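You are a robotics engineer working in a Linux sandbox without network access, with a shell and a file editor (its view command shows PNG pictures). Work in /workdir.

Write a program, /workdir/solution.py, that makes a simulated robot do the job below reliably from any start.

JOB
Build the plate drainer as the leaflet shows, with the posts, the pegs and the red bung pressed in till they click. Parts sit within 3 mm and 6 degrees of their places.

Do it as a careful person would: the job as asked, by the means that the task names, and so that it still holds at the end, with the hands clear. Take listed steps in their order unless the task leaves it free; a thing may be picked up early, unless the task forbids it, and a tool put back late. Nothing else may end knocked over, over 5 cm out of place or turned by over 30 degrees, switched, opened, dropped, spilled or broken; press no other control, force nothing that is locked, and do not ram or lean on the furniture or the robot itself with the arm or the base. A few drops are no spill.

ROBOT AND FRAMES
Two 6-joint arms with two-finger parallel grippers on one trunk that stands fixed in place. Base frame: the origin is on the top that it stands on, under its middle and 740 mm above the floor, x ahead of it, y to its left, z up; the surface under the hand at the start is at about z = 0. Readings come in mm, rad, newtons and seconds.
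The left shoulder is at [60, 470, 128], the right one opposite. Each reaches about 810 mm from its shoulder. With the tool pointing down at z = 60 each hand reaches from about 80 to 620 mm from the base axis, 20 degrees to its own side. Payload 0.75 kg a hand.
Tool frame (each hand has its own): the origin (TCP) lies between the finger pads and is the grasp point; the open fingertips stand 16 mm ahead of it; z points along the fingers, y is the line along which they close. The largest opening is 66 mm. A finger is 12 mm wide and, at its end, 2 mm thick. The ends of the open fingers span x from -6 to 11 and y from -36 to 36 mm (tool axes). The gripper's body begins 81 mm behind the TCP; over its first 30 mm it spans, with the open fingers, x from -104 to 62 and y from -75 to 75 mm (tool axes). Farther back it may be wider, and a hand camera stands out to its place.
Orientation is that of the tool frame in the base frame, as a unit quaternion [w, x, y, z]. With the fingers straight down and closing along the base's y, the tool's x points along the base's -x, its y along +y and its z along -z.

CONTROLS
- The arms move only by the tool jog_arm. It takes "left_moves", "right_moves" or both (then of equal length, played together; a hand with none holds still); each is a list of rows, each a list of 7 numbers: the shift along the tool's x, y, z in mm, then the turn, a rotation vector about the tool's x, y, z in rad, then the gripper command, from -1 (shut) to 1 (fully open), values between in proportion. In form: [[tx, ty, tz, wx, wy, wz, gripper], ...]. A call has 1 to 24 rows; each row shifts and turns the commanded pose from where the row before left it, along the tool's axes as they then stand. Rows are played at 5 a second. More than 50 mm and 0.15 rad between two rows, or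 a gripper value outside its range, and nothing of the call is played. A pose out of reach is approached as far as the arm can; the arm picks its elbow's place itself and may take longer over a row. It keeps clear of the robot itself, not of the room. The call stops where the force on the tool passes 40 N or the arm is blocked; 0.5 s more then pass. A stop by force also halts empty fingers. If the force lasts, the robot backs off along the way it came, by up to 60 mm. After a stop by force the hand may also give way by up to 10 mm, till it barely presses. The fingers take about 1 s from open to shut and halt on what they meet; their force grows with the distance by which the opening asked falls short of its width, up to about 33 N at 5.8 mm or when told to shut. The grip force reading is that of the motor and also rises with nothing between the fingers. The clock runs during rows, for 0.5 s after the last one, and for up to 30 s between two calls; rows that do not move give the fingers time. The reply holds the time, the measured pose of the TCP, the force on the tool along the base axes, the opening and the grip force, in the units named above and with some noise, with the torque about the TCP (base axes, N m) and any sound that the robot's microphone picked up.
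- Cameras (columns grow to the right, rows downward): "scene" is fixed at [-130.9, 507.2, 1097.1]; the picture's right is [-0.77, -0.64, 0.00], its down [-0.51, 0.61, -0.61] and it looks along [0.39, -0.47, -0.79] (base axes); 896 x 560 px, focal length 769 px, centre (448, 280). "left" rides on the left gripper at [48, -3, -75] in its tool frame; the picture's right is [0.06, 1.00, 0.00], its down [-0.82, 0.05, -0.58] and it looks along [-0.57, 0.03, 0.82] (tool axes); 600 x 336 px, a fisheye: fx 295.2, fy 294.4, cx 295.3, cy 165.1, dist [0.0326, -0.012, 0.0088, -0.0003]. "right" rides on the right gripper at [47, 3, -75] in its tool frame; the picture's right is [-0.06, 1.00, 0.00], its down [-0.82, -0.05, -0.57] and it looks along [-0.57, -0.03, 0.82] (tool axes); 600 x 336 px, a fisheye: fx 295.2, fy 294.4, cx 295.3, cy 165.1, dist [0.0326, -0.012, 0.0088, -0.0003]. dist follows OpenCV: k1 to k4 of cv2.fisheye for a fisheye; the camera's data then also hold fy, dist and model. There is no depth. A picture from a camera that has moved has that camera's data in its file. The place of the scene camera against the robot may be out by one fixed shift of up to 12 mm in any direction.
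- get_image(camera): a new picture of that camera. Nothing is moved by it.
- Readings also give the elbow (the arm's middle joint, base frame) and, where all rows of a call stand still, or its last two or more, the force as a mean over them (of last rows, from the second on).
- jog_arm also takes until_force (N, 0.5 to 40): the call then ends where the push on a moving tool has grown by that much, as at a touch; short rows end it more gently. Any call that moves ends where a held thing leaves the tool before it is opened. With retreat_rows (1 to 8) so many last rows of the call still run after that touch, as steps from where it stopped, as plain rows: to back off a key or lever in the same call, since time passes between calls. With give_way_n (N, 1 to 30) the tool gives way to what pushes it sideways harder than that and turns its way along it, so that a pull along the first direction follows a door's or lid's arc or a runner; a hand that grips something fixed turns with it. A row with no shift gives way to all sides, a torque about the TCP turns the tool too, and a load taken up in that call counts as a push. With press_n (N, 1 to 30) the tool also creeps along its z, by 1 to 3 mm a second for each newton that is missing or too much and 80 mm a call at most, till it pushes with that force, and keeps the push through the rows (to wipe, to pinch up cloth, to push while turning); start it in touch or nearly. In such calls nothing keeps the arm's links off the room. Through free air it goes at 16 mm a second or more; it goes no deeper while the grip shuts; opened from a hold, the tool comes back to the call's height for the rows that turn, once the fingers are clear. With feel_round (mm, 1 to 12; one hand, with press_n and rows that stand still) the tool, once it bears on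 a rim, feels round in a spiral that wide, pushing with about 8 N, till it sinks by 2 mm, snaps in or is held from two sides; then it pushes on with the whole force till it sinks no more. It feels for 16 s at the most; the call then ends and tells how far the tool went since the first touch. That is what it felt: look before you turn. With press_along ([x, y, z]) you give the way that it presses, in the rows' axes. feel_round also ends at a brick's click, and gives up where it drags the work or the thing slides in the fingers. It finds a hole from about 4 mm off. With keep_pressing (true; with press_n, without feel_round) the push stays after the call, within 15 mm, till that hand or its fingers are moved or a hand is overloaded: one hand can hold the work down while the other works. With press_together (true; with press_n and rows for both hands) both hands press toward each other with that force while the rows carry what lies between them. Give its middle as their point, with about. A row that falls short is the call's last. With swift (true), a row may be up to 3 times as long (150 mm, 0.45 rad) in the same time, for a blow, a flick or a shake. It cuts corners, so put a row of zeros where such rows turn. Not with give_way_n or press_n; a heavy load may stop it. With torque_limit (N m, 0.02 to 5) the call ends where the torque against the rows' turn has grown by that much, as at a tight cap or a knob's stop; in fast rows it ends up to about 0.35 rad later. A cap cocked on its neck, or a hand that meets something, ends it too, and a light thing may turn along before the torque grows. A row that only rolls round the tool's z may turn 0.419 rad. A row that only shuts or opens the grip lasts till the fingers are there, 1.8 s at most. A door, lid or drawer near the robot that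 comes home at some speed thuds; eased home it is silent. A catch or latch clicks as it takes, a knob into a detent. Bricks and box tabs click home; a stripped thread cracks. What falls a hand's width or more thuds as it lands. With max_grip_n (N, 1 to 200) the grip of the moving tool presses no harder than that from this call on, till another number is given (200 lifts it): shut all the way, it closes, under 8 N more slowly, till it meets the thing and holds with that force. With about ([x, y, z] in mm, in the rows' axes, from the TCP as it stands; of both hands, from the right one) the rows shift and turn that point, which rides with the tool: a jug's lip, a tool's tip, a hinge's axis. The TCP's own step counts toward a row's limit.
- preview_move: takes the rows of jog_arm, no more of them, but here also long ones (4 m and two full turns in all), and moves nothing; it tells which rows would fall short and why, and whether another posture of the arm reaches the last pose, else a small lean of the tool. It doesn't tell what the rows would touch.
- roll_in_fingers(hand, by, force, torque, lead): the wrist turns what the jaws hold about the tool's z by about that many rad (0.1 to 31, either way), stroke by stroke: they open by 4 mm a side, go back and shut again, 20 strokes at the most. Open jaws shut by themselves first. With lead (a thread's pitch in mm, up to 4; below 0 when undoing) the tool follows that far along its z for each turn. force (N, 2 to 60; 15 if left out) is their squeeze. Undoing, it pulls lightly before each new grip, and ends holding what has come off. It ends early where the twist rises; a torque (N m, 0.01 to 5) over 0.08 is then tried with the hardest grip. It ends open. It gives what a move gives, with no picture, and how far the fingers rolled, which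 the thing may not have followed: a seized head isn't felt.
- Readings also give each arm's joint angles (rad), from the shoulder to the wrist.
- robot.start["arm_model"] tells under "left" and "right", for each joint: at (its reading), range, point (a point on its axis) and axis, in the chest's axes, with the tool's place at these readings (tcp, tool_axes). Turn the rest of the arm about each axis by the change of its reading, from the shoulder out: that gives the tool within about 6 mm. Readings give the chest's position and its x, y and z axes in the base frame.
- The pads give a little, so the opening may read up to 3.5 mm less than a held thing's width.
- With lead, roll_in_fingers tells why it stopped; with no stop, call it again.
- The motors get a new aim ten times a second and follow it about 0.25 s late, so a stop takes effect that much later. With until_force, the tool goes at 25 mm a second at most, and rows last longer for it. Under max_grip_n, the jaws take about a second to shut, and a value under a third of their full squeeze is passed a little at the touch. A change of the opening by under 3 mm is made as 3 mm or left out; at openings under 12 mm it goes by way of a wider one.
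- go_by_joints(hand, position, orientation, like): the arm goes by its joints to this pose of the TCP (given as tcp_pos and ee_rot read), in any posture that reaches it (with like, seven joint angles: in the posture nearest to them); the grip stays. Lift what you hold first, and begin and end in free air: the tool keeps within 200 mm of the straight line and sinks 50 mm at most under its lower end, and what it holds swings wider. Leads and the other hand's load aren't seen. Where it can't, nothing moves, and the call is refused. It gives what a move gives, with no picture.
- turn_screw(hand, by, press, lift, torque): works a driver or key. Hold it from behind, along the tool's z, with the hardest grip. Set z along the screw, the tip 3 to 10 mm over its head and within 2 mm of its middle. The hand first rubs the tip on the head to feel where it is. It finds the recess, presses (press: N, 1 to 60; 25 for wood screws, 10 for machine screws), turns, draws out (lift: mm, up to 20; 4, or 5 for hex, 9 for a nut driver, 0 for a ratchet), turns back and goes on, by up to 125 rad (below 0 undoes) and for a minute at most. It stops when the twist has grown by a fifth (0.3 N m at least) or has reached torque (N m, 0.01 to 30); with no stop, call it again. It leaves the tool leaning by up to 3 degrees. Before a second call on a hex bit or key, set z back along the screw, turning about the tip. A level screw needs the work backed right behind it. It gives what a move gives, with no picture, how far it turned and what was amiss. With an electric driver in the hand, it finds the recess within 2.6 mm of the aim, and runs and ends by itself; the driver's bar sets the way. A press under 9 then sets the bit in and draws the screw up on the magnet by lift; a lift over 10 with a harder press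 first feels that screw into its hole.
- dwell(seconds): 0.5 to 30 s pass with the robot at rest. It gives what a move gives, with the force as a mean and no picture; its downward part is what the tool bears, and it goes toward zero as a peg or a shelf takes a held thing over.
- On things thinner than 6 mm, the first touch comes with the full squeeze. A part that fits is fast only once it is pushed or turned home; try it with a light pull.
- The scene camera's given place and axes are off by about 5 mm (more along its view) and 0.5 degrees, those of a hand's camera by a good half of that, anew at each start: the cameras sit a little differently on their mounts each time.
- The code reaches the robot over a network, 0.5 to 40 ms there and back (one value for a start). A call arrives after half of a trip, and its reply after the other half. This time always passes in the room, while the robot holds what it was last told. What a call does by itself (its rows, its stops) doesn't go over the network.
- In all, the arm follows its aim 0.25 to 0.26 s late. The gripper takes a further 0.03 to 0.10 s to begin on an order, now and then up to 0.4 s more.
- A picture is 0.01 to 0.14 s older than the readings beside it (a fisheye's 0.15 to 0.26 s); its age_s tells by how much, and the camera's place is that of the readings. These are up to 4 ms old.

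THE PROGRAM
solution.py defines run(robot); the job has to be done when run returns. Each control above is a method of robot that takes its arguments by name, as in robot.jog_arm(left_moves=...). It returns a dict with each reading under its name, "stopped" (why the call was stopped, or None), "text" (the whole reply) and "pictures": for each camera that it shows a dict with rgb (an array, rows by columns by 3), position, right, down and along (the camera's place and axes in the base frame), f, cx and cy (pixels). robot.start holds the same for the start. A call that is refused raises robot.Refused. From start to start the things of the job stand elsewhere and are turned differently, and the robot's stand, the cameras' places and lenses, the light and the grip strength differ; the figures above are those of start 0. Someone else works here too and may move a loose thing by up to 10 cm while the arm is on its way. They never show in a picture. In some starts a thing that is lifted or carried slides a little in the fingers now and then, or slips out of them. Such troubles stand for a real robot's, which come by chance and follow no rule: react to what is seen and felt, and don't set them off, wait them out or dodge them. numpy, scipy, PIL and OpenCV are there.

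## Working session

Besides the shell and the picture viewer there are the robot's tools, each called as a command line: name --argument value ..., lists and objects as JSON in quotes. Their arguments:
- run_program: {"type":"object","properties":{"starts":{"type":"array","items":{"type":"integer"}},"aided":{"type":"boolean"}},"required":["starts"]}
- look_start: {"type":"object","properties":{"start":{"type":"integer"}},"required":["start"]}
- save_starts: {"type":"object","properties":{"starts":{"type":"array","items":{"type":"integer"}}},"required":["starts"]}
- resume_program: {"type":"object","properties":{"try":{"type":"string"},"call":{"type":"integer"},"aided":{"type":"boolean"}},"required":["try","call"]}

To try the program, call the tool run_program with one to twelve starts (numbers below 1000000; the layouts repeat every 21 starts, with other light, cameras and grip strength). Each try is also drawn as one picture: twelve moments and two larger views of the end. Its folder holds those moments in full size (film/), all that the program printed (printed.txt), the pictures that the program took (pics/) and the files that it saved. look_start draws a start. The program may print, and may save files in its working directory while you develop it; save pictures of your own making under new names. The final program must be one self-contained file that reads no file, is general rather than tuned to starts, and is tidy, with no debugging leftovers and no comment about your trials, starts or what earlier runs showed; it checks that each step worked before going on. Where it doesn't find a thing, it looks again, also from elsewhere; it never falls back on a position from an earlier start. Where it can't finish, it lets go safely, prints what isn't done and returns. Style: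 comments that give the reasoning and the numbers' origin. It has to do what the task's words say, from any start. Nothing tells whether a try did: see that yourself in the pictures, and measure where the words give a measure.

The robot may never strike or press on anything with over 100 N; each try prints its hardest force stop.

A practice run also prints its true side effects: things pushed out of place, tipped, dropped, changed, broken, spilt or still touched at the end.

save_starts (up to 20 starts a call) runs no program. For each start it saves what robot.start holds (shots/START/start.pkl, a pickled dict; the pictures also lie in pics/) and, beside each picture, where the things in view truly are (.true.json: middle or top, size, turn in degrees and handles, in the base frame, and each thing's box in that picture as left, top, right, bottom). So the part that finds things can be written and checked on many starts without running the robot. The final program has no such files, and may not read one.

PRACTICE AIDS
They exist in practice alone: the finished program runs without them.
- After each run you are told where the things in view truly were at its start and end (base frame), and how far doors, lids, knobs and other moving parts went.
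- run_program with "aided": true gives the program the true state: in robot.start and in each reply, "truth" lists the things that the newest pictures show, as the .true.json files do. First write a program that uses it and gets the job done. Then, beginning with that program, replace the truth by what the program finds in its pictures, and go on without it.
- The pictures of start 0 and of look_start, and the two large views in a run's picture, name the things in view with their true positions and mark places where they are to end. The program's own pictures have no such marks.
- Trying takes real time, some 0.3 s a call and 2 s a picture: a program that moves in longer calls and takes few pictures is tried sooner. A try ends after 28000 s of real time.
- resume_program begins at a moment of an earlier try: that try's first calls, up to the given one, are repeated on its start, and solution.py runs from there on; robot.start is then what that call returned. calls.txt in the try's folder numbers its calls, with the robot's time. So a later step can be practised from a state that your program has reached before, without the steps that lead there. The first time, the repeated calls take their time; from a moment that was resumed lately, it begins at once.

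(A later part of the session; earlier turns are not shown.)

```bash
cd /workdir; ls; wc -l src/*; cat build.sh; cat src/00_head* src/10_geometry* src/20_shape*
```

```text
__pycache__
an1.py
an10.py
an11.py
an12.py
an2.py
an3.py
an4.py
an5.py
an6.py
an7.py
an8.py
an9.py
b0.pkl
b1.pkl
b2.pkl
build.sh
dv.py
e1.py
e2.py
e3.py
fake.py
fr.pkl
geo.py
jl.py
k0.pkl
kin0.py
lay.py
lg.py
lib0.py
m1.py
m2.py
m3.py
m4.py
m5.py
mdl.py
mont.py
none.py
old
ov.py
pics
pm.py
prep.py
rec.py
runs
shots
solution.py
src
st.py
start0
t1.py
t10.py
t11.py
t2.py
t3.py
t4.py
t5.py
t6.py
t7.py
t8.py
t9.py
v
views.pkl
x0.py
x1.py
x2.py
xt.py
    12 src/00_head.py
    95 src/10_geometry.py
   182 src/20_shape.py
   261 src/30_photo.py
    40 src/35_hand.py
   258 src/40_parts.py
   309 src/55_arm.py
    98 src/60_chart.py
   134 src/70_space.py
    98 src/75_bench.py
   172 src/77_survey.py
   281 src/80_handling.py
   102 src/85_passing.py
    85 src/90_job.py
  2127 total
#!/bin/bash
# usage: build.sh [experiment file]; without it the final program is built
cd /workdir
if [ -n "$1" ]; then cat src/*.py rec.py "$@" > solution.py; else cat src/*.py > solution.py; fi
python3 -m py_compile solution.py
"""Builds the plate drainer."""

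import copy
import heapq
from contextlib import suppress
from functools import cache, cached_property
from itertools import islice, product

import cv2
import numpy as np
from scipy.spatial.transform import Rotation

# ---------------------------------------------------------------------------------------------
# Geometry. Lengths are in mm, angles in rad; a pose is a 4 x 4 matrix.
# ---------------------------------------------------------------------------------------------

X, Y, Z = np.eye(3)
DEG = np.pi / 180


def unit(v):
    v = np.asarray(v, float)
    return v / np.maximum(np.linalg.norm(v, axis=-1, keepdims=True), 1e-12)


def dots(a, b):
    return np.einsum("...i,...i->...", a, b)


def rotation(vector):
    return cv2.Rodrigues(np.array(vector, float))[0]


def rotation_vector(matrix):
    return Rotation.from_matrix(matrix).as_rotvec()


def pose(position=(0, 0, 0), axes=np.eye(3)):
    result = np.eye(4)
    result[:3, :3], result[:3, 3] = axes, position
    return result


def shift(x=0.0, y=0.0, z=0.0):
    return pose((x, y, z))


def spin(axis, angle):
    return pose(axes=rotation(np.asarray(axis) * angle))


def nudge(six):
    """The pose given by a shift and a rotation vector."""
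    return pose(six[:3], rotation(six[3:]))


def six_of(t):
    return np.r_[t[:3, 3], rotation_vector(t[:3, :3])]


def inverse(t):
    return pose(-t[:3, :3].T @ t[:3, 3], t[:3, :3].T)


def moved(t, points):
    return np.asarray(points, float) @ t[:3, :3].T + t[:3, 3]


def moved_balls(t, balls):
    return np.c_[moved(t, balls[:, :3]), balls[:, 3]]


def carry(t):
    """The matrix that restates a small nudge made in frame t in the frame that t is given in."""
    result = np.zeros((6, 6))
    result[:3, :3] = result[3:, 3:] = t[:3, :3]
    result[:3, 3:] = np.cross(t[:3, 3], t[:3, :3].T).T
    return result


def heading(t):
    return np.arctan2(t[1, 0], t[0, 0])


def on_table(x, y, yaw, z=0.0):
    return shift(x, y, z) @ spin(Z, yaw)


def pointing(yaw=0.0, pitch=0.0, roll=0.0):
    """Tool axes, from degrees. At zero the fingers point down and the camera looks ahead (+x);
    pitch swings the fingers ahead, roll to the left, and yaw then turns it all to the left."""
    return rotation(Z * yaw * DEG) @ rotation(-Y * pitch * DEG) @ rotation(X * roll * DEG) @ np.diag([-1.0, 1, -1])


def tilt(t):
    return np.arccos(np.clip(t[2, 2], -1, 1))


def wrap(angle, period=2 * np.pi):
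    return (angle + period / 2) % period - period / 2


def spread(mm, degrees):
    """A covariance of a pose from standard deviations (one number or three for each kind)."""
    return np.diag(np.r_[np.ones(3) * mm, np.ones(3) * degrees * DEG] ** 2)


# ---------------------------------------------------------------------------------------------
# Shapes: the edges of a thing that a camera can follow, and the solids that hide other edges.
# ---------------------------------------------------------------------------------------------

# A cue weighs red, green and blue so that the thing comes out higher than what lies behind it.
ANY, BRIGHT, DARK, BLUISH, PALE, REDDISH, GREENISH, TEALISH, YELLOWISH = range(9)
CUES = unit([(0, 0, 0), (1, 1, 1), (-1, -1, -1), (-1, 0, 1), (-0.25, 0, 1), (2, -1.5, -0.5), (-1.4, 2, -0.6),
             (-2, 1, 1), (0.7, 1.3, -2)])


class Shape:
    """Sample points on the edges of a rigid thing, in its own frame.

    A sharp edge has a tangent and the normals of its two faces. The outline of a round bar is
    kept as a point on the axis with a signed radius, since it moves with the viewpoint.
    """

    def __init__(self):
        self.samples = np.zeros((0, 14))    # point, tangent, two normals, radius, cue
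        self.bars = np.zeros((0, 7))        # solid cylinders: two ends, radius
        self.boxes = np.zeros((0, 6))       # solid boxes: lowest and highest corner

    def add(self, points, tangent, face_a, face_b, radius, cue):
        rows = np.zeros((len(points), 14))
        rows[:, :3], rows[:, 3:6] = points, unit(tangent)
        rows[:, 6:9], rows[:, 9:12] = unit(face_a), unit(face_b)
        rows[:, 12], rows[:, 13] = radius, cue
        self.samples = np.vstack([self.samples, rows])

    @staticmethod
    def between(a, b, step):
        a, b = np.asarray(a, float), np.asarray(b, float)
        count = max(1, int(round(np.linalg.norm(b - a) / step)))
        return a + np.outer((np.arange(count) + 0.5) / count, b - a), b - a

    def line(self, a, b, face_a, face_b, cue, step=5.0):
        self.add(*self.between(a, b, step), face_a, face_b, 0, cue)

    def outline(self, a, b, radius, cue, step=4.0):
        for sign in (1, -1):
            self.add(*self.between(a, b, step), Z, Z, sign * radius, cue)

    def ring(self, centre, radius, face_a, face_b, cue, count=16, keep=None):
        """A level circle; the faces' normals are given as (outward, upward)."""
        angles = (np.arange(count) + 0.5) * 2 * np.pi / count
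        out = np.c_[np.cos(angles), np.sin(angles), np.zeros(count)]
        if keep is not None:
            out = out[keep(out)]
        self.add(np.asarray(centre) + radius * out, np.cross(Z, out), face_a[0] * out + face_a[1] * Z,
                 face_b[0] * out + face_b[1] * Z, 0, cue)

    def frame(self, half_x, half_y, z, face, sign, cue, centre=(0, 0), step=5.0):
        """A level rectangle between a face with normal `face` and walls that look out or in."""
        middle = np.r_[centre, z]
        for out, along, far, long in ((X, Y, half_x, half_y), (Y, X, half_y, half_x)):
            for side in (1, -1):
                at = middle + side * far * out
                self.line(at - (long - 1) * along, at + (long - 1) * along, face, sign * side * out, cue, step)

    def upright_edges(self, half_x, half_y, low, high, cue, centre=(0, 0)):
        for a in (1, -1):
            for b in (1, -1):
                foot = np.r_[centre, 0] + (a * half_x, b * half_y, 0)
                self.line(foot + low * Z, foot + high * Z, a * X, b * Y, cue)

    def box(self, half_x, half_y, low, high, cue, centre=(0, 0), step=5.0):
        self.frame(half_x, half_y, high, Z, 1, cue, centre, step)
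        self.frame(half_x, half_y, low, -Z, 1, cue, centre, step)
        self.upright_edges(half_x, half_y, low + 1, high - 1, cue, centre)
        self.solid_box(np.r_[centre, low] - (half_x, half_y, 0), np.r_[centre, high] + (half_x, half_y, 0))

    def drum(self, radius, low, high, cue, ends=(1, 1), step=4.0):
        """An upright cylinder; `ends` tells whether its lower and upper rims are free edges."""
        self.outline((low + 0.5) * Z, (high - 0.5) * Z, radius, cue, step)
        for z, way, free in ((low, -1, ends[0]), (high, 1, ends[1])):
            if free:
                self.ring(z * Z, radius, (0, way), (1, 0), cue, 20 if radius > 5 else 12)
        self.solid_bar(low * Z, high * Z, radius)

    def solid_bar(self, a, b, radius):
        self.bars = np.vstack([self.bars, np.r_[a, b, radius]])

    def solid_box(self, low, high):
        self.boxes = np.vstack([self.boxes, np.r_[low, high]])

    def solid_walls(self, half_x, half_y, thick, top, centre=(0, 0)):
        x, y = centre
        for side in (1, -1):
            xs = sorted((x + side * half_x, x + side * (half_x - thick)))
            ys = sorted((y + side * half_y, y + side * (half_y - thick)))
            self.solid_box((xs[0], y - half_y, 0), (xs[1], y + half_y, top))
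            self.solid_box((x - half_x, ys[0], 0), (x + half_x, ys[1], top))

    def plus(self, other, place):
        """This shape with another one added, which may be turned by right angles only."""
        samples, bars, result = other.samples.copy(), other.bars.copy(), Shape()
        samples[:, :3] = moved(place, samples[:, :3])
        for i in (3, 6, 9):
            samples[:, i:i + 3] = samples[:, i:i + 3] @ place[:3, :3].T
        bars[:, :3], bars[:, 3:6] = moved(place, bars[:, :3]), moved(place, bars[:, 3:6])
        corners = np.sort(moved(place, other.boxes.reshape(-1, 2, 3)), axis=1)
        result.samples, result.bars = np.vstack([self.samples, samples]), np.vstack([self.bars, bars])
        result.boxes = np.vstack([self.boxes, corners.reshape(-1, 6)])
        return result

    @cached_property
    def bounds(self):
        """The lowest and the highest corner of a box round the solids."""
        ends, radii = self.bars[:, :6].reshape(-1, 3), np.repeat(self.bars[:, 6:], 2, 0) * (1, 1, 0)
        corners = np.vstack([self.boxes.reshape(-1, 3), ends - radii, ends + radii])
        return np.array([corners.min(0), corners.max(0)])

    @cached_property
    def balls(self):
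        """Balls (x, y, z, radius) along the edges, about 8 mm apart, to stand for a carried thing."""
        balls = np.c_[self.samples[:, :3], abs(self.samples[:, 12]) + 1e-3]
        balls = balls[np.argsort(-balls[:, 3])]
        return balls[np.unique(np.round(balls[:, :3] / 8), axis=0, return_index=True)[1]]

    def gap(self, balls, enough):
        """The least distance from some balls to the solids; anything over `enough` is as good."""
        outside = np.maximum(np.maximum(self.bounds[0] - balls[:, :3], balls[:, :3] - self.bounds[1]), 0)
        balls = balls[np.sqrt(dots(outside, outside)) - balls[:, 3] < enough]
        if not len(balls):
            return enough
        centres = balls[:, None, :3]
        outside = np.maximum(np.maximum(self.boxes[:, :3] - centres, centres - self.boxes[:, 3:]), 0)
        axis, off = self.bars[:, 3:6] - self.bars[:, :3], centres - (self.bars[:, 3:6] + self.bars[:, :3]) / 2
        along = dots(off, unit(axis))
        beside = np.sqrt(np.maximum(dots(off, off) - along ** 2, 0)) - self.bars[:, 6]
        beyond = abs(along) - np.linalg.norm(axis, axis=1) / 2
        gaps = np.hstack([np.sqrt(dots(outside, outside)), np.hypot(np.maximum(beside, 0), np.maximum(beyond, 0))])
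        return min(enough, (gaps - balls[:, 3:]).min())

    def facing(self, eye):
        """The edges turned to an eye: points, tangents, a way to the side the cue favours, cues
        and the samples' numbers."""
        point, tangent, face_a, face_b = (self.samples[:, i:i + 3].copy() for i in (0, 3, 6, 9))
        radius, cue = self.samples[:, 12], self.samples[:, 13].astype(int)
        sight = unit(eye - point)
        to_a, to_b = dots(face_a, sight), dots(face_b, sight)
        side = -(face_a + face_b)
        keep = np.maximum(to_a, to_b) > 0.12
        # Where both faces show, the one that looks upward is the brighter: the light is overhead.
        crease = np.minimum(to_a, to_b) > 0.05
        rise = face_a[:, 2] - face_b[:, 2]
        side[crease] = (np.sign(rise + 1e-6)[:, None] * (face_a - face_b))[crease]
        round_ = radius != 0
        cue = np.where(crease & ~round_, np.where(abs(rise) > 0.4, BRIGHT, ANY), cue)
        across = np.cross(tangent, sight)
        out = unit(across) * np.sign(radius)[:, None]
        point += out * abs(radius)[:, None]
        side[round_] = -out[round_]
        keep = np.where(round_, True, keep) & (np.linalg.norm(across, axis=1) > 0.07)
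        return point[keep], tangent[keep], side[keep], cue[keep], np.flatnonzero(keep)

    def hides(self, eye, points, grow, slack):
        """Which points lie more than `slack` behind one of the solids, grown by `grow`."""
        length = np.linalg.norm(points - eye, axis=1)[:, None]
        ray = (points - eye) / length
        hidden = np.zeros(len(points), bool)
        with np.errstate(divide="ignore", invalid="ignore"):
            if len(self.boxes):
                a = (self.boxes[:, :3] - grow - eye) / ray[:, None]
                b = (self.boxes[:, 3:] + grow - eye) / ray[:, None]
                enter, leave = np.minimum(a, b).max(2), np.maximum(a, b).min(2)
                hidden |= ((enter < leave) & (leave > 0) & (enter < length - slack)).any(1)
            if len(self.bars):
                axis = self.bars[:, 3:6] - self.bars[:, :3]
                long = np.linalg.norm(axis, axis=1)
                axis, start = axis / long[:, None], eye - self.bars[:, :3]
                climb, height = ray @ axis.T, dots(start, axis)
                square, mixed = 1 - climb ** 2, ray @ start.T - climb * height
                rest = dots(start, start) - height ** 2 - (self.bars[:, 6] + grow) ** 2
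                root = np.sqrt(mixed ** 2 - square * rest)
                a, b = (-grow - height) / climb, (long + grow - height) / climb
                enter = np.maximum((-mixed - root) / square, np.minimum(a, b))
                leave = np.minimum((-mixed + root) / square, np.maximum(a, b))
                hidden |= ((enter < leave) & (leave > 0) & (enter < length - slack)).any(1)
        return hidden
```

```bash
cd /workdir; cat src/30_photo* src/35_hand* src/40_parts*
```

```text
# ---------------------------------------------------------------------------------------------
# Pictures, and fitting a shape to the edges in one.
# ---------------------------------------------------------------------------------------------

class Fit:
    """A shape's pose in the camera's frame, how firmly the picture holds it, and how well it fits."""

    def __init__(self, place, information=np.zeros((6, 6)), count=0, support=0.0, on_edge=None):
        self.place, self.information = place, information
        self.count, self.support, self.on_edge = count, support, on_edge

    @property
    def merit(self):
        """Log odds against chance, which gives a support of up to 0.35. Some six points count as one."""
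        return 0.38 * self.count * (self.support - 0.35)


def climb(draws, scores, sizes, stages):
    """Hill climbing by random steps. Returns several distinct leaders, the best first.

    `sizes` tells how far a unit of each coordinate moves the shape. A stage names the coarseness
    for `scores`, how far to scatter the leaders, how far apart to keep them and how many.
    """
    random = np.random.default_rng(0)
    for coarseness, scatter, apart, count in stages:
        if scatter:
            more = np.repeat(draws, 1200 // len(draws), 0)
            draws = np.vstack([draws, more + random.normal(size=more.shape) * np.minimum(scatter / sizes, 0.6)])
        draws, leaders = draws[np.argsort(-scores(draws, coarseness))], []
        while len(draws) and len(leaders) < count:
            leaders.append(draws[0])
            draws = draws[np.linalg.norm((draws - draws[0]) * sizes, axis=1) > apart]
        draws = np.array(leaders)
    return draws


class Photo:
    def __init__(self, picture):
        self.focal = np.array([picture["f"], picture.get("fy", picture["f"])], float)
        self.centre = np.array([picture["cx"], picture["cy"]], float)
        self.bend = picture.get("dist")
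        self.rgb = cv2.GaussianBlur(np.asarray(picture["rgb"], np.float32), (0, 0), 0.6)
        self.size = np.array(self.rgb.shape[1::-1])
        self.clear = np.zeros(self.rgb.shape[:2], np.uint8)
        self.clear[3:-3, 3:-3] = 1
        self.maps = {}

    def bent(self, angle):
        """OpenCV's fisheye model: the factor by which the lens stretches an angle off its axis."""
        a, k = np.minimum(angle, 1.4) ** 2, self.bend
        return 1 + a * (k[0] + a * (k[1] + a * (k[2] + a * k[3])))

    def project(self, points):
        if self.bend is None:
            return points[..., :2] / np.maximum(points[..., 2:], 1e-3) * self.focal + self.centre
        off = np.hypot(points[..., 0], points[..., 1]) + 1e-9
        angle = np.arctan2(off, points[..., 2])
        return points[..., :2] * (angle * self.bent(angle) / off)[..., None] * self.focal + self.centre

    def rays(self, pixels):
        flat = (np.asarray(pixels, float) - self.centre) / self.focal
        if self.bend is None:
            return unit(np.concatenate([flat, np.ones_like(flat[..., :1])], -1))
        angle = off = np.linalg.norm(flat, axis=-1, keepdims=True) + 1e-9
        for _ in range(6):
            angle = off / self.bent(angle)
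        return np.concatenate([flat * np.sin(angle) / off, np.cos(angle)], -1)

    def cover(self, corners, margin):
        """Rule out the part of the picture behind a convex body."""
        i, j = np.triu_indices(len(corners), 1)
        share = np.linspace(0, 1, 7)[:, None, None]
        pixels = self.project(corners[i] * share + corners[j] * (1 - share)).reshape(-1, 2)
        hull = cv2.convexHull(pixels.round().astype(np.int32))
        cv2.fillConvexPoly(self.clear, hull, 0)
        cv2.polylines(self.clear, [hull], True, 0, 2 * margin)

    def shows(self, pixels):
        at = np.clip(pixels.round().astype(int), 0, self.size - 1)
        return self.clear[at[..., 1], at[..., 0]] > 0

    def edges(self, shape, place, others=()):
        """The shape's edge points in view: points, pixels, normals in the picture, cues, numbers."""
        eye = inverse(place)[:3, 3]
        point, tangent, side, cue, number = shape.facing(eye)
        seen = moved(place, point)
        pixel = self.project(seen)
        keep = np.flatnonzero(self.shows(pixel))
        keep = keep[~shape.hides(eye, point[keep], -0.2, 3.5)]
        for other, other_place in others:
            back = inverse(other_place)
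            keep = keep[~other.hides(back[:3, 3], moved(back, seen[keep]), 1.0, 4.0)]
        point, pixel = point[keep], pixel[keep]
        along = unit(self.project(moved(place, point + 0.1 * tangent[keep])) - pixel)
        normal = along[:, ::-1] * (1, -1)
        inward = dots(normal, self.project(moved(place, point + 0.1 * side[keep])) - pixel)
        return point, pixel, normal * np.where(inward < 0, -1, 1)[:, None], cue[keep], number[keep]

    def slopes(self, place, point):
        """How each point's pixel moves with a nudge of the shape: points x 2 x 6."""
        pixel = self.project(moved(place, point))
        by_shift = np.stack([self.project(moved(place, point + 0.01 * e)) - pixel for e in (X, Y, Z)], 2) / 0.01
        return np.concatenate([by_shift, np.cross(point[:, None], by_shift)], 2)

    def promise(self, shape, place, others):
        """The information on a shape's pose that this picture would give if every edge were clear."""
        point, _, normal, _, _ = self.edges(shape, place, others)
        rows = np.einsum("ni,nij->nj", normal, self.slopes(place, point))
        return rows.T @ rows

    @staticmethod
    def edginess(slope, level, cue):
        """Contrast per pixel, counted only where the colour changes the way the cue expects."""
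        size = np.linalg.norm(slope, axis=-1) / (level.mean(-1) + 25)
        change = slope / (level + 25)
        agree = dots(change, CUES[cue]) / (np.linalg.norm(change, axis=-1) + 1e-6)
        return size * np.where(cue == ANY, 1.0, np.clip(agree / 0.2, 0, 1))

    def crossings(self, pixel, normal, cue, reach):
        """Along each normal: where edges cross it (px) and how clear each is (0 to 1)."""
        steps = np.arange(-reach - 1, reach + 1.01, 0.5)
        line = pixel[:, None] + normal[:, None] * steps[:, None]
        profile = 0
        for aside in (-1.2, 0, 1.2):
            at = (line + aside * (normal[:, ::-1] * (1, -1))[:, None]).astype(np.float32)
            profile = profile + cv2.remap(self.rgb, at, None, cv2.INTER_CUBIC, borderMode=cv2.BORDER_REPLICATE) / 3
        slope = profile[:, 2:] - profile[:, :-2]
        level = cv2.blur(profile, (9, 1))[:, 1:-1]
        clear = self.edginess(slope, level, cue[:, None]) * self.shows(line[:, 1:-1])
        size = np.linalg.norm(slope, axis=2)
        before, here, after = size[:, :-2], size[:, 1:-1], size[:, 2:]
        peak = (here > before) & (here >= after)
        where = steps[2:-2] + 0.25 * peak * (before - after) / np.minimum(before - 2 * here + after, -1e-6)
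        clear = clear[:, 1:-1] ** 2
        # The cameras' grain gives contrasts of about 0.02 a pixel; a plain edge gives 0.1 or more.
        return where, peak * clear / (clear + 0.06 ** 2)

    def fit(self, shape, guess, doubt, others=(), reach=6.0, start=None):
        """Pull a shape onto the edges within `reach` px, held by the guess and its covariance."""
        place = guess if start is None else start
        hold = np.linalg.inv(doubt)
        for span in (reach, max(3.0, reach / 2), 2.5):
            point, pixel, normal, cue, number = self.edges(shape, place, others)
            if len(point) < 6:
                return Fit(guess)
            rows = np.einsum("ni,nij->nj", normal, self.slopes(place, point))
            where, clear = self.crossings(pixel, normal, cue, span)
            astray, step = six_of(inverse(guess) @ place), np.zeros(6)
            for width in np.geomspace(span * 0.6, max(0.7, span / 6), 6):
                miss = where - (rows @ step)[:, None]
                weights = clear * np.exp(-0.5 * (miss / width) ** 2)
                best = np.arange(len(point)), weights.argmax(1)
                # Neighbouring points share their errors, so each counts as good to 1.2 px only.
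                weight = weights[best] / max(1.2, width) ** 2
                information = (rows.T * weight) @ rows
                step = np.linalg.solve(information + hold, rows.T @ (weight * where[best]) - hold @ astray)
            place = place @ nudge(step)
        on_edge = np.full(len(shape.samples), np.nan)
        on_edge[number] = weights[best]
        return Fit(place, information, len(point), weights[best].mean(), on_edge)

    def edge_map(self, cue, blur):
        """For 12 directions: how near each pixel is to an edge that suits the cue."""
        if (cue, blur) not in self.maps:
            small = cv2.resize(self.rgb, None, fx=0.5, fy=0.5, interpolation=cv2.INTER_AREA)
            clear = self.clear[::2, ::2][:small.shape[0], :small.shape[1]]
            level = cv2.blur(small, (3, 3))
            dx, dy = (cv2.Sobel(small, -1, *d, scale=1 / 8) for d in ((1, 0), (0, 1)))
            angles = np.arange(12) * np.pi / 6
            layers = np.array([self.edginess(dx * np.cos(a) + dy * np.sin(a), level, cue) for a in angles])
            layers = layers * (layers > 0.88 * layers.max(0)) * clear
            layers = (layers ** 2 / (layers ** 2 + 0.08 ** 2)).astype(np.float32)
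            disc = cv2.getStructuringElement(cv2.MORPH_ELLIPSE, (2 * blur - 1,) * 2)
            for layer in layers:
                layer[:] = cv2.GaussianBlur(cv2.dilate(layer, disc), (0, 0), 0.7 * blur)
                # Clutter has edges everywhere, so only what stands out from the surroundings counts.
                layer -= 0.7 * cv2.blur(layer, (8 * blur + 5,) * 2)
            self.maps[cue, blur] = layers * clear
        return self.maps[cue, blur]

    def search(self, shape, guess, doubt, others=(), tries=4000):
        """Find a shape whose pose is too unsure for fit(): score random poses, then fit the best."""
        point, pixel, normal, cue, _ = self.edges(shape, guess, others)
        if len(point) < 6:
            return Fit(guess)
        root = np.linalg.cholesky(doubt)
        slopes = self.slopes(guess, point).reshape(-1, 6) @ root
        sizes, ways = np.linalg.eigh(slopes.T @ slopes / len(point))
        sizes = np.sqrt(np.maximum(sizes, 1e-9))    # px of movement for each independent way to err
        if sizes[-1] < 2.5:
            return self.fit(shape, guess, doubt, others)
        random = np.random.default_rng(0)
        some = random.permutation(len(point))[:220]
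        point, cue = point[some], cue[some]
        layer = np.round(np.arctan2(normal[some, 1], normal[some, 0]) * 6 / np.pi).astype(int) % 12

        def scores(draws, blur):
            steps = draws @ ways.T @ root.T
            turned = Rotation.from_rotvec(steps[:, 3:]).as_matrix() @ point.T
            seen = moved(guess, turned.transpose(0, 2, 1) + steps[:, None, :3]).astype(np.float32)
            at = np.clip((self.project(seen) / 2 + 0.25).astype(int), 0, self.size // 2 - 1)
            total = sum(self.edge_map(c, blur)[layer[cue == c], at[:, cue == c, 1], at[:, cue == c, 0]].sum(1)
                        for c in np.unique(cue))
            return total / len(point) - 0.002 * (draws ** 2).sum(1)

        def odds(fit):
            # The guess is mostly right, but things do get knocked: its errors have long tails.
            astray = np.linalg.solve(root, six_of(inverse(guess) @ fit.place))
            return fit.merit - 6 * np.log1p(astray @ astray / 6)

        best = climb(1.2 * random.normal(size=(tries, 6)), scores, sizes,
                     [(3, 0, 7.5, 25), (3, 4.0, 7.5, 15), (2, 2.5, 5, 8), (1, 1.5, 2.5, 5), (1, 0.8, 2.5, 3)])
        starts = [guess] + [guess @ nudge(root @ ways @ b) for b in best]
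        return max((self.fit(shape, guess, doubt, others, 5.0, start) for start in starts), key=odds)

    @cached_property
    def tints(self):
        """Logarithms of blue over red, of green over their mean, and of brightness."""
        red, green, blue = np.log(np.maximum(self.rgb, 0) + 4).transpose(2, 0, 1)
        return np.dstack([blue - red, green - (red + blue) / 2, green])

    def against(self, wood):
        """The tints less those of the wood, which takes out the camera's colour cast and exposure."""
        unlike = abs(self.tints[..., 0] - wood[0]) + (self.clear == 0)
        return self.tints - np.r_[wood, np.median(self.tints[unlike <= max(0.1, np.percentile(unlike, 5)), 2])]

    def scan(self, table, bodies, halo, wood, swing):
        """Rough places on the table, as (score, pose), at which some points fall on their paints.

        `bodies` maps paints to points; the `halo` points lie round them and should miss the paints.
        """
        tints, random, eye = self.against(wood).astype(np.float32), np.random.default_rng(0), inverse(table)
        maps, draws = [], []
        for paint, points in bodies.items():
            mask = cv2.inRange(tints, *paint) // 255 * self.clear
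            layer = cv2.dilate(mask, np.ones((3, 3))).astype(np.float32)
            maps.append({blur: (cv2.GaussianBlur(layer, (0, 0), blur) - 0.5) * self.clear for blur in (1, 2)})
            # A draw supposes that a painted pixel shows one of the points, at a random heading.
            rays = self.rays(np.argwhere(mask)[:, ::-1]) @ eye[:3, :3].T
            rays = rays[rays[:, 2] < -eye[2, 3] / 800]
            if len(rays) < 12:
                return []
            ray, point, yaw = random.choice(rays, 6000), random.choice(points, 6000), random.uniform(-swing, swing, 6000)
            hit = eye[:3, 3] + ray * ((point[:, 2] - eye[2, 3]) / ray[:, 2])[:, None]
            draws.append(np.c_[(hit - Rotation.from_rotvec(np.outer(yaw, Z)).apply(point))[:, :2] / 100, yaw])
        samples = [random.choice(points, 48) for points in bodies.values()]

        def pixels(draws, points):
            flat_ = 100 * (draws[:, :1] + 1j * draws[:, 1:2]) + np.exp(1j * draws[:, 2:]) * (points[:, 0] + 1j * points[:, 1])
            seen = moved(table, np.dstack([flat_.real, flat_.imag, points[:, 2] + 0 * flat_.real])).astype(np.float32)
            return tuple(np.clip(self.project(seen).round().astype(int), 0, self.size - 1).transpose(2, 0, 1)[::-1])

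        def scores(draws, blur):
            around = pixels(draws, halo)
            return np.mean([layers[blur][pixels(draws, points)].mean(1) - 0.6 * layers[blur][around].mean(1)
                            for layers, points in zip(maps, samples)], 0) - (abs(wrap(draws[:, 2])) > swing)

        sizes = np.array([100, 100, np.hypot(halo[:, 0], halo[:, 1]).mean()])
        best = climb(np.vstack(draws), scores, sizes, [(2, 0, 25, 30), (2, 12, 25, 15), (1, 5, 25, 8), (1, 2, 30, 4)])
        return [(score, on_table(100 * x, 100 * y, yaw)) for score, (x, y, yaw) in zip(scores(best, 1), best)]

# ---------------------------------------------------------------------------------------------
# The gripper, in the tool's frame. A finger's points are given from the plane of its pad.
# ---------------------------------------------------------------------------------------------

OPEN = 66.0
PAD_X, TIP_Z = 3.5, 16.0        # the middle of the fingertips' ends
# Two convex bodies that together cover a finger as its camera sees it: blade and knuckle.
FINGER_BODIES = [
    np.array([(8.5, 0, 16), (-1, 0, 16), (8.8, 2.5, 16), (21, 32, -47), (-28, 7.5, -57), (-22, 45, -57), (15, 8, -57)]),
    np.array([(x, y, z) for y in (6, 26) for x, z in ((29, -52), (26, -46), (18, -46), (24, -62), (10, -70))])]


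def finger_outline(gap):
    """The three edges of each fingertip that stand out dark against the room."""
    s, to_camera = Shape(), np.array([0.5, 0, -0.9])
    for side in (1, -1):
        mirror, pad = np.array([1, side, 1]), side * gap / 2 * Y
        for a, b, inward in (((8.8, 3.1, 14.9), (14.9, 18, -16.9), -Z), ((7.8, -0.1, 15.9), (-0.7, -0.1, 15.9), Y),
                             ((-0.7, -0.1, 15.9), (-20.7, 5.5, -36.9), Y)):
            s.add(*s.between(a * mirror + pad, b * mirror + pad, 1.5), to_camera, -to_camera - inward * mirror, 0, DARK)
    return s


@cache
def hand_balls(gap):
    """Balls (x, y, z, radius) that fill the gripper, for keeping it off things."""
    balls = []
    for z in (14.5, 12, 9, 5, 0, -7, -16, -27, -40, -54):
        back = TIP_Z - z
        inner, outer = 0.1 * max(back - 10, 0), 2.5 + 0.42 * back
        radius, half = (outer - inner) / 2, 4.5 + 0.34 * back
        for x in np.linspace(radius - half, half - radius, max(2, int(half / radius) + 1)):
            balls += [(x + PAD_X - 0.03 * back, side * (gap / 2 + inner + radius), z, radius) for side in (1, -1)]
    balls += [(x, y, -94, 15) for x in (-12, 12) for y in range(-60, 61, 15)]           # the fingers' slide
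    balls += [(0, 0, z, 34) for z in (-115, -145, -175, -200)]                           # motor and wrist
    balls += [(50, 0, -80, 15), (34, 0, -95, 15)]                                        # camera
    balls += [(-50, 0, -140, 22), (-82, 0, -116, 28), (-90, 0, -140, 30)]                # bracket
    return np.array(balls)


# ---------------------------------------------------------------------------------------------
# The kit. Dimensions were measured on close-up pictures. Each part's origin is the middle of
# its foot. The base's x runs from the drain to the caddy, its y toward the pegs.
# ---------------------------------------------------------------------------------------------

FLOOR = 6.0                                                     # the base's inner floor
HOOP_XS = [-96.0 + 26 * i for i in range(6)]
LEG, HOOP_TOP = 45.0, 93.0                                      # half the span; the top bar's axis
PEG_SOCKETS = [(70.0, 48.0), (108.0, 48.0)]
CORNERS = [(-134.0, 84.0), (-134.0, -84.0), (134.0, 84.0), (134.0, -84.0)]
DRAIN = (-128.0, 0.0)
FENCE = (90.0, -32.0)


def base_shape():
    s = Shape()
    s.frame(150, 100, 19.7, Z, 1, BLUISH, step=7)
    s.frame(147.1, 97.1, 19.7, Z, -1, BRIGHT, step=7)
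    s.frame(150, 100, 0, -Z, 1, BLUISH, step=9)
    s.solid_walls(150, 100, 3, 20)
    s.solid_box((-150, -100, 0), (150, 100, FLOOR))
    s.frame(32.8, 39.8, 21.7, Z, 1, BRIGHT, FENCE)
    s.frame(30.1, 37.1, 21.7, Z, -1, BRIGHT, FENCE)
    s.solid_walls(33, 40, 3, 22, FENCE)
    for x in HOOP_XS[:5]:
        for side in (1, -1):
            s.line((x + 13 + side * 1.15, -55, 11), (x + 13 + side * 1.15, 55, 11), Z, side * X, BRIGHT, 12)
    # Sockets: place, height, outer radius, bore's radius. Each bore has a chamfer 1.1 mm deep.
    sockets = ([(x, y, 32, 7.4, 2.8) for x in HOOP_XS for y in (LEG, -LEG)] + [(*DRAIN, 16, 11.5, 7.1)]
               + [(*p, 26, 8.4, 4.1) for p in PEG_SOCKETS] + [(*p, 28, 10.5, 6.0) for p in CORNERS])
    for x, y, top, outer, bore in sockets:
        s.ring((x, y, top), outer, (0, 1), (1, 0), BRIGHT)
        s.ring((x, y, top - 1.1), bore, (-1, 1), (-1, 0), BRIGHT, 12)
        s.outline((x, y, FLOOR + 1), (x, y, top - 2), outer, ANY, 6)
        s.solid_bar((x, y, 0), (x, y, top - 1.6), outer)
    return s


def stand_shape():
    """The wooden stand that the hoops and the divider come in; its origin is under the hoops."""
    s = Shape()
    s.box(106.2, 56.2, 0, 32, ANY, (-14.7, 0), 7)
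    for side in (1, -1):
        s.box(2.6, 26.9, 32, 52, ANY, (-105 + side * 5.3, 0))
    return s


def block_shape():
    """The wooden block that the posts and the pegs come in."""
    s = Shape()
    s.box(65, 38, 0, 23, ANY)
    return s


def hoop_shape():
    s, bend = Shape(), np.linspace(0, np.pi / 2, 5)
    half = np.vstack([(0, LEG + 0.2, 0), (0, LEG - 17.8, HOOP_TOP - 18) + 18 * np.c_[0 * bend, np.cos(bend), np.sin(bend)]])
    wire = np.vstack([half, half[::-1] * (1, -1, 1)])
    for a, b in zip(wire, wire[1:]):
        s.outline(a, b, 2.25, PALE)
        s.solid_bar(a, b, 2.5)
    for side in (1, -1):
        s.ring((0, side * (LEG + 0.2), 0), 2.1, (0, -1), (1, 0), PALE, 8)
    return s


def divider_shape():
    s, half = Shape(), np.array([(0, 25.3, 0), (0, 25.3, 82.5), (0, 13.1, 97.9)])
    rim = np.vstack([half, half[::-1] * (1, -1, 1), half[:1]])
    for a, b in zip(rim, rim[1:]):
        for side in (1, -1):
            s.line(a + side * 1.9 * X, b + side * 1.9 * X, side * X, np.cross(b - a, X), YELLOWISH, 3)
    for y, z in ((25.3, 82.5), (21.2, 87.6), (17.2, 92.8), (13.1, 97.9)):
        s.solid_box((-1.9, -y, 0), (1.9, y, z))
    return s


def caddy_shape():
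    s = Shape()
    s.frame(28.8, 35.8, 84.7, Z, 1, GREENISH, step=3)
    s.frame(26.2, 33.2, 84.7, Z, -1, BRIGHT, step=3)
    s.frame(28.8, 35.8, 0, -Z, 1, GREENISH, step=4)
    s.upright_edges(28.8, 35.8, 1, 84, GREENISH)
    s.solid_walls(28.8, 35.8, 2.6, 84.7)
    s.solid_box((-28.8, -35.8, 0), (28.8, 35.8, 3))
    return s


def post_shape():
    s = Shape()
    s.drum(5.9, 0, 18, ANY, (1, 0), 3)          # spigot
    s.drum(7.95, 18, 88, ANY)
    s.drum(3.9, 88, 110, ANY, (0, 1), 3)        # pin
    return s


def peg_shape():
    s = Shape()
    s.drum(4, 0, 18, TEALISH, (1, 0), 3)        # spigot
    s.drum(6.05, 18, 112, TEALISH, (1, 0))
    s.drum(8.4, 112, 122.5, TEALISH, (1, 1), 3)
    s.ring(126 * Z, 5, (0, 1), (1, 1), TEALISH, 12)
    s.solid_bar(122 * Z, 126 * Z, 5)
    return s


def bung_shape():
    s = Shape()
    s.drum(6.9, 0, 6.8, REDDISH, (1, 0), 2)     # plug
    s.drum(11, 6.8, 10, REDDISH, (1, 1), 1.5)   # flange
    s.drum(6.5, 10, 23.6, REDDISH, (0, 0), 2)   # knob
    s.ring(24.7 * Z, 5.3, (0, 1), (1, 1), REDDISH, 20)
    return s


def rail_shape(half, cue):
    s, neck = Shape(), half - 7.8
    for side in (1, -1):
        eye = side * half * X
        for z, way in ((9.7, 1), (0, -1)):
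            s.line((-neck, side * 6.15, z), (neck, side * 6.15, z), way * Z, side * Y, cue)
            s.ring(eye + z * Z, 9.85, (0, way), (1, 0), cue, 24, lambda out: out[:, 0] * side > -0.7)
        s.ring(eye + 9.7 * Z, 5.85, (0, 1), (-1, 1), cue)
        s.ring(eye + 8.3 * Z, 4.3, (-1, 1), (-1, 0), cue)
        s.outline(eye + Z, eye + 9 * Z, 9.85, cue, 3)
        s.solid_bar(eye, eye + 9.7 * Z, 9.85)
    s.solid_box((-neck, -6.15, 0), (neck, 6.15, 9.7))
    return s


def leaflet_shape():
    """A board 433 by 300 mm that leans back by 27 degrees; its origin is under its lower edge."""
    s, up = Shape(), np.array([138.0, 0, 267])
    face = np.cross(up, Y)
    for a, b, out in ((-216 * Y, 216 * Y, -up), (up - 216 * Y, up + 216 * Y, up), (216 * Y, up + 216 * Y, Y),
                      (-216 * Y, up - 216 * Y, -Y)):
        s.line(a, b, face, unit(out) - 5 * unit(face), BRIGHT, 9)
    for share in np.linspace(0, 1, 15)[1:]:
        s.solid_box((up[0] * share - 5, -216, 0), (200, 216, up[2] * share))
    return s


def room_shape():
    """The table's far right corner, and the walls that stand 10 mm beyond its edges."""
    s = Shape()
    s.line((-560, 0, 0), (-10, 0, 0), Z, -5 * Z - Y, YELLOWISH, 9)
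    s.line((0, 10, 0), (0, 900, 0), Z, -5 * Z + X, YELLOWISH, 9)
    s.solid_box((10, -2000, 0), (2000, 2000, 2000))
    s.solid_box((-2000, -2000, 0), (2000, -10, 2000))
    return s


def trunk_shape():
    """The camera's mast and the feet of both arms, in the base frame."""
    s = Shape()
    s.solid_bar(0 * Z, 75 * Z, 58)
    s.solid_bar(0 * Z, 900 * Z, 32)
    for side in (1, -1):
        foot = np.array([60, side * 470, 0])
        s.solid_bar(foot, foot + 20 * Z, 112)
        s.solid_bar(foot, foot + 85 * Z, 75)
    return s


class Grasp:
    """A way to hold a part: `point` lies between the pads, `depth` mm from their ends."""

    def __init__(self, point, depth, width, yaw=0.0, pitch=0.0, roll=0.0, cost=0.0, spare=12.0):
        self.tool = pose(point, pointing(yaw, pitch, roll)) @ shift(-PAD_X, 0, depth - TIP_Z)
        self.width, self.cost = width, cost + (abs(pitch) + abs(roll)) / 30
        # Room for an error of some millimetres, but the fingers stay slim between neighbours.
        self.opening = min(width + spare, OPEN)


# Paints: the lowest and highest tints (see Photo.tints) against the table's wood, with a margin
# for shade and glare.
GREY = (0.2, -0.15, -1.2), (0.7, 0.1, 0.8)
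BLACK = (0.16, -0.15, -3.0), (0.7, 0.1, -0.25)
WHITE = (0.15, -0.15, 0.1), (0.7, 0.1, 3.0)
BLUE = (0.62, -0.25, -3.0), (3.0, 0.1, 3.0)
TEAL = (0.5, 0.12, -3.0), (3.0, 0.55, 3.0)
GREEN = (-0.1, 0.28, -3.0), (0.65, 3.0, 3.0)
YELLOW = (-3.0, 0.15, -3.0), (-0.3, 3.0, 3.0)
RED = (-3.0, -3.0, -3.0), (0.2, -0.22, 3.0)


class Kind:
    """A sort of thing.

    turns: how many ways round it looks the same. tips: the points that must meet its seat.
    grasps: holds good enough to fit it. offers: more holds, good only for bringing it nearer.
    presses: where the shut fingers bear on it, if it has to click. berth: extra room to give it.
    """

    def __init__(self, name, shape, paint=None, turns=1, tips=((0, 0, 0),), grasps=(), offers=(), presses=(), berth=0.0):
        self.name, self.shape, self.paint, self.tips, self.berth = name, shape, paint, np.array(tips, float), berth
        self.turns = [spin(Z, 2 * np.pi * i / turns) for i in range(turns)]
        self.grasps, self.offers, self.presses = list(grasps), list(offers), list(presses)
        # A thing stands by itself if its foot is at least a third as wide as it is high.
        size = np.ptp(shape.bounds, axis=0)
        self.stands = 3 * size[:2].min() > size[2]
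        # Points that show the paint: a little inside the edges, and low enough to have table behind.
        points = shape.samples[shape.samples[:, 2] < 130, :3]
        self.painted = 0.95 * points + 0.05 * shape.bounds.mean(0)


def tip_down(height, pitch, width):
    """A hold on an upright axis with the fingertips' lowest corner at a given height."""
    return Grasp((height + 4.75 * np.sin(pitch * DEG)) * Z, 0, width, pitch=pitch, spare=10)


def rail_kind(name, half, cue, paint):
    grasps = [Grasp((x * half, 0, 5), 3.2 - abs(pitch) / 16, 12.3, pitch=pitch, cost=abs(x) * 4)
              for x in (0, -0.25, 0.25, -0.5, 0.5) for pitch in (0, 12, 24, 36, -15, -30)]
    # Leaning sideways, the fingers pinch it across its corners: for a rail by a wall or far off.
    offers = [Grasp((x * half, 0, 5.2), 1.5 - abs(pitch) / 12, 13.5, 0, pitch, roll, abs(x) * 2, 6)
              for x in (0, -0.6, 0.6) for pitch in (0, 20, -20) for roll in (14, -14, 26, -26)]
    return Kind(name, rail_shape(half, cue), paint, 2, [(half, 0, 0), (-half, 0, 0)], grasps, offers)


BASE = Kind("base", base_shape(), GREY)
STAND = Kind("stand", stand_shape())
BLOCK = Kind("block", block_shape())
LEAFLET = Kind("leaflet", leaflet_shape(), WHITE, berth=6)
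ROOM = Kind("room", room_shape(), berth=6)
TRUNK = Kind("trunk", trunk_shape(), berth=6)
BUNG = Kind("bung", bung_shape(), RED, 24, grasps=[tip_down(12, pitch, 13) for pitch in (0, 12, 24)],
            offers=[tip_down(12, pitch, 13) for pitch in (36, 48)],
            presses=[tip_down(10.5, pitch, 13) for pitch in (0, 12, 24)])
PEG = Kind("peg", peg_shape(), TEAL, 24,
           grasps=[Grasp(z * Z, 12, 12, pitch=pitch) for z, pitch in ((80, 0), (76, 12), (66, 22), (90, 42))]
           + [Grasp(117 * Z, 7, 16.8, pitch=pitch, cost=1.5) for pitch in (0, 15, 30)],
           presses=[tip_down(126, pitch, 0) for pitch in (0, 10)])
POST = Kind("post", post_shape(), None, 24,
            grasps=[Grasp(z * Z, 12, 16, pitch=pitch) for z, pitch in ((70, 0), (70, 12), (70, 24), (70, 36), (52, 44))],
            presses=[tip_down(88.5, pitch, 7.8) for pitch in (0, 12, 24, 36)])
# A round wire may be taken from the side as well, which lengthens the arm's reach and shows a leg.
HOOP = Kind("hoop", hoop_shape(), WHITE, 2, [(0, LEG, 0), (0, -LEG, 0)],
            [Grasp((0, y, HOOP_TOP), 9, 5, 90, pitch, side * roll) for y, pitch in ((-18, -4), (-10, -12))
             for roll in (15, 27, 38, 48, 56) for side in (1, -1)],
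            [Grasp((0, side * LEG, 58), 10, 5, 90, -side * pitch) for pitch in (55, 70, 85) for side in (1, -1)])
DIVIDER = Kind("divider", divider_shape(), YELLOW, 2, [(0, 25, 0), (0, -25, 0)],
               [Grasp((0, y, 90), 4, 3.8, 90, pitch) for y, pitch in ((-6, 0), (-3, -10), (0, -20), (-6, 15))],
               [Grasp((0, side * 14, 48), 6, 3.8, 90, -side * pitch) for pitch in (55, 70, 85) for side in (1, -1)]
               + [Grasp(48 * Z, 10, 50.6, 0, pitch) for pitch in (60, 75)])
CADDY = Kind("caddy", caddy_shape(), GREEN, 2, [(29, 36, 0), (-29, -36, 0), (29, -36, 0), (-29, 36, 0)],
             [Grasp((0, -12, 72), 8, 58, 90, pitch) for pitch in (0, -12, 15, -25, 30)]
             + [Grasp((side * 27.5, -16, 77), 8, 2.6, 90, pitch, cost=0.8) for side in (1, -1) for pitch in (0, -12, 15, 30)]
             + [Grasp((-8, side * 34.5, 77), 8, 2.6, 0, pitch, cost=0.9) for side in (1, -1) for pitch in (0, -12, 15, 30)])
LONG_RAIL = rail_kind("long rail", 134, BLUISH, BLUE)
SHORT_RAIL = rail_kind("short rail", 84, DARK, BLACK)

# How the parts come, nearest to the base first.
PACKED = {STAND: [(HOOP, shift(75 - 30 * i, 0, 4)) for i in range(6)] + [(DIVIDER, shift(-105, 0, 32))],
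          BLOCK: [(PEG, shift(x, 20, 5)) for x in (0, 45)]
                 + [(POST, shift(x, y, 5)) for x, y in ((-45, 20), (-45, -20), (0, -20), (45, -20))]}
```

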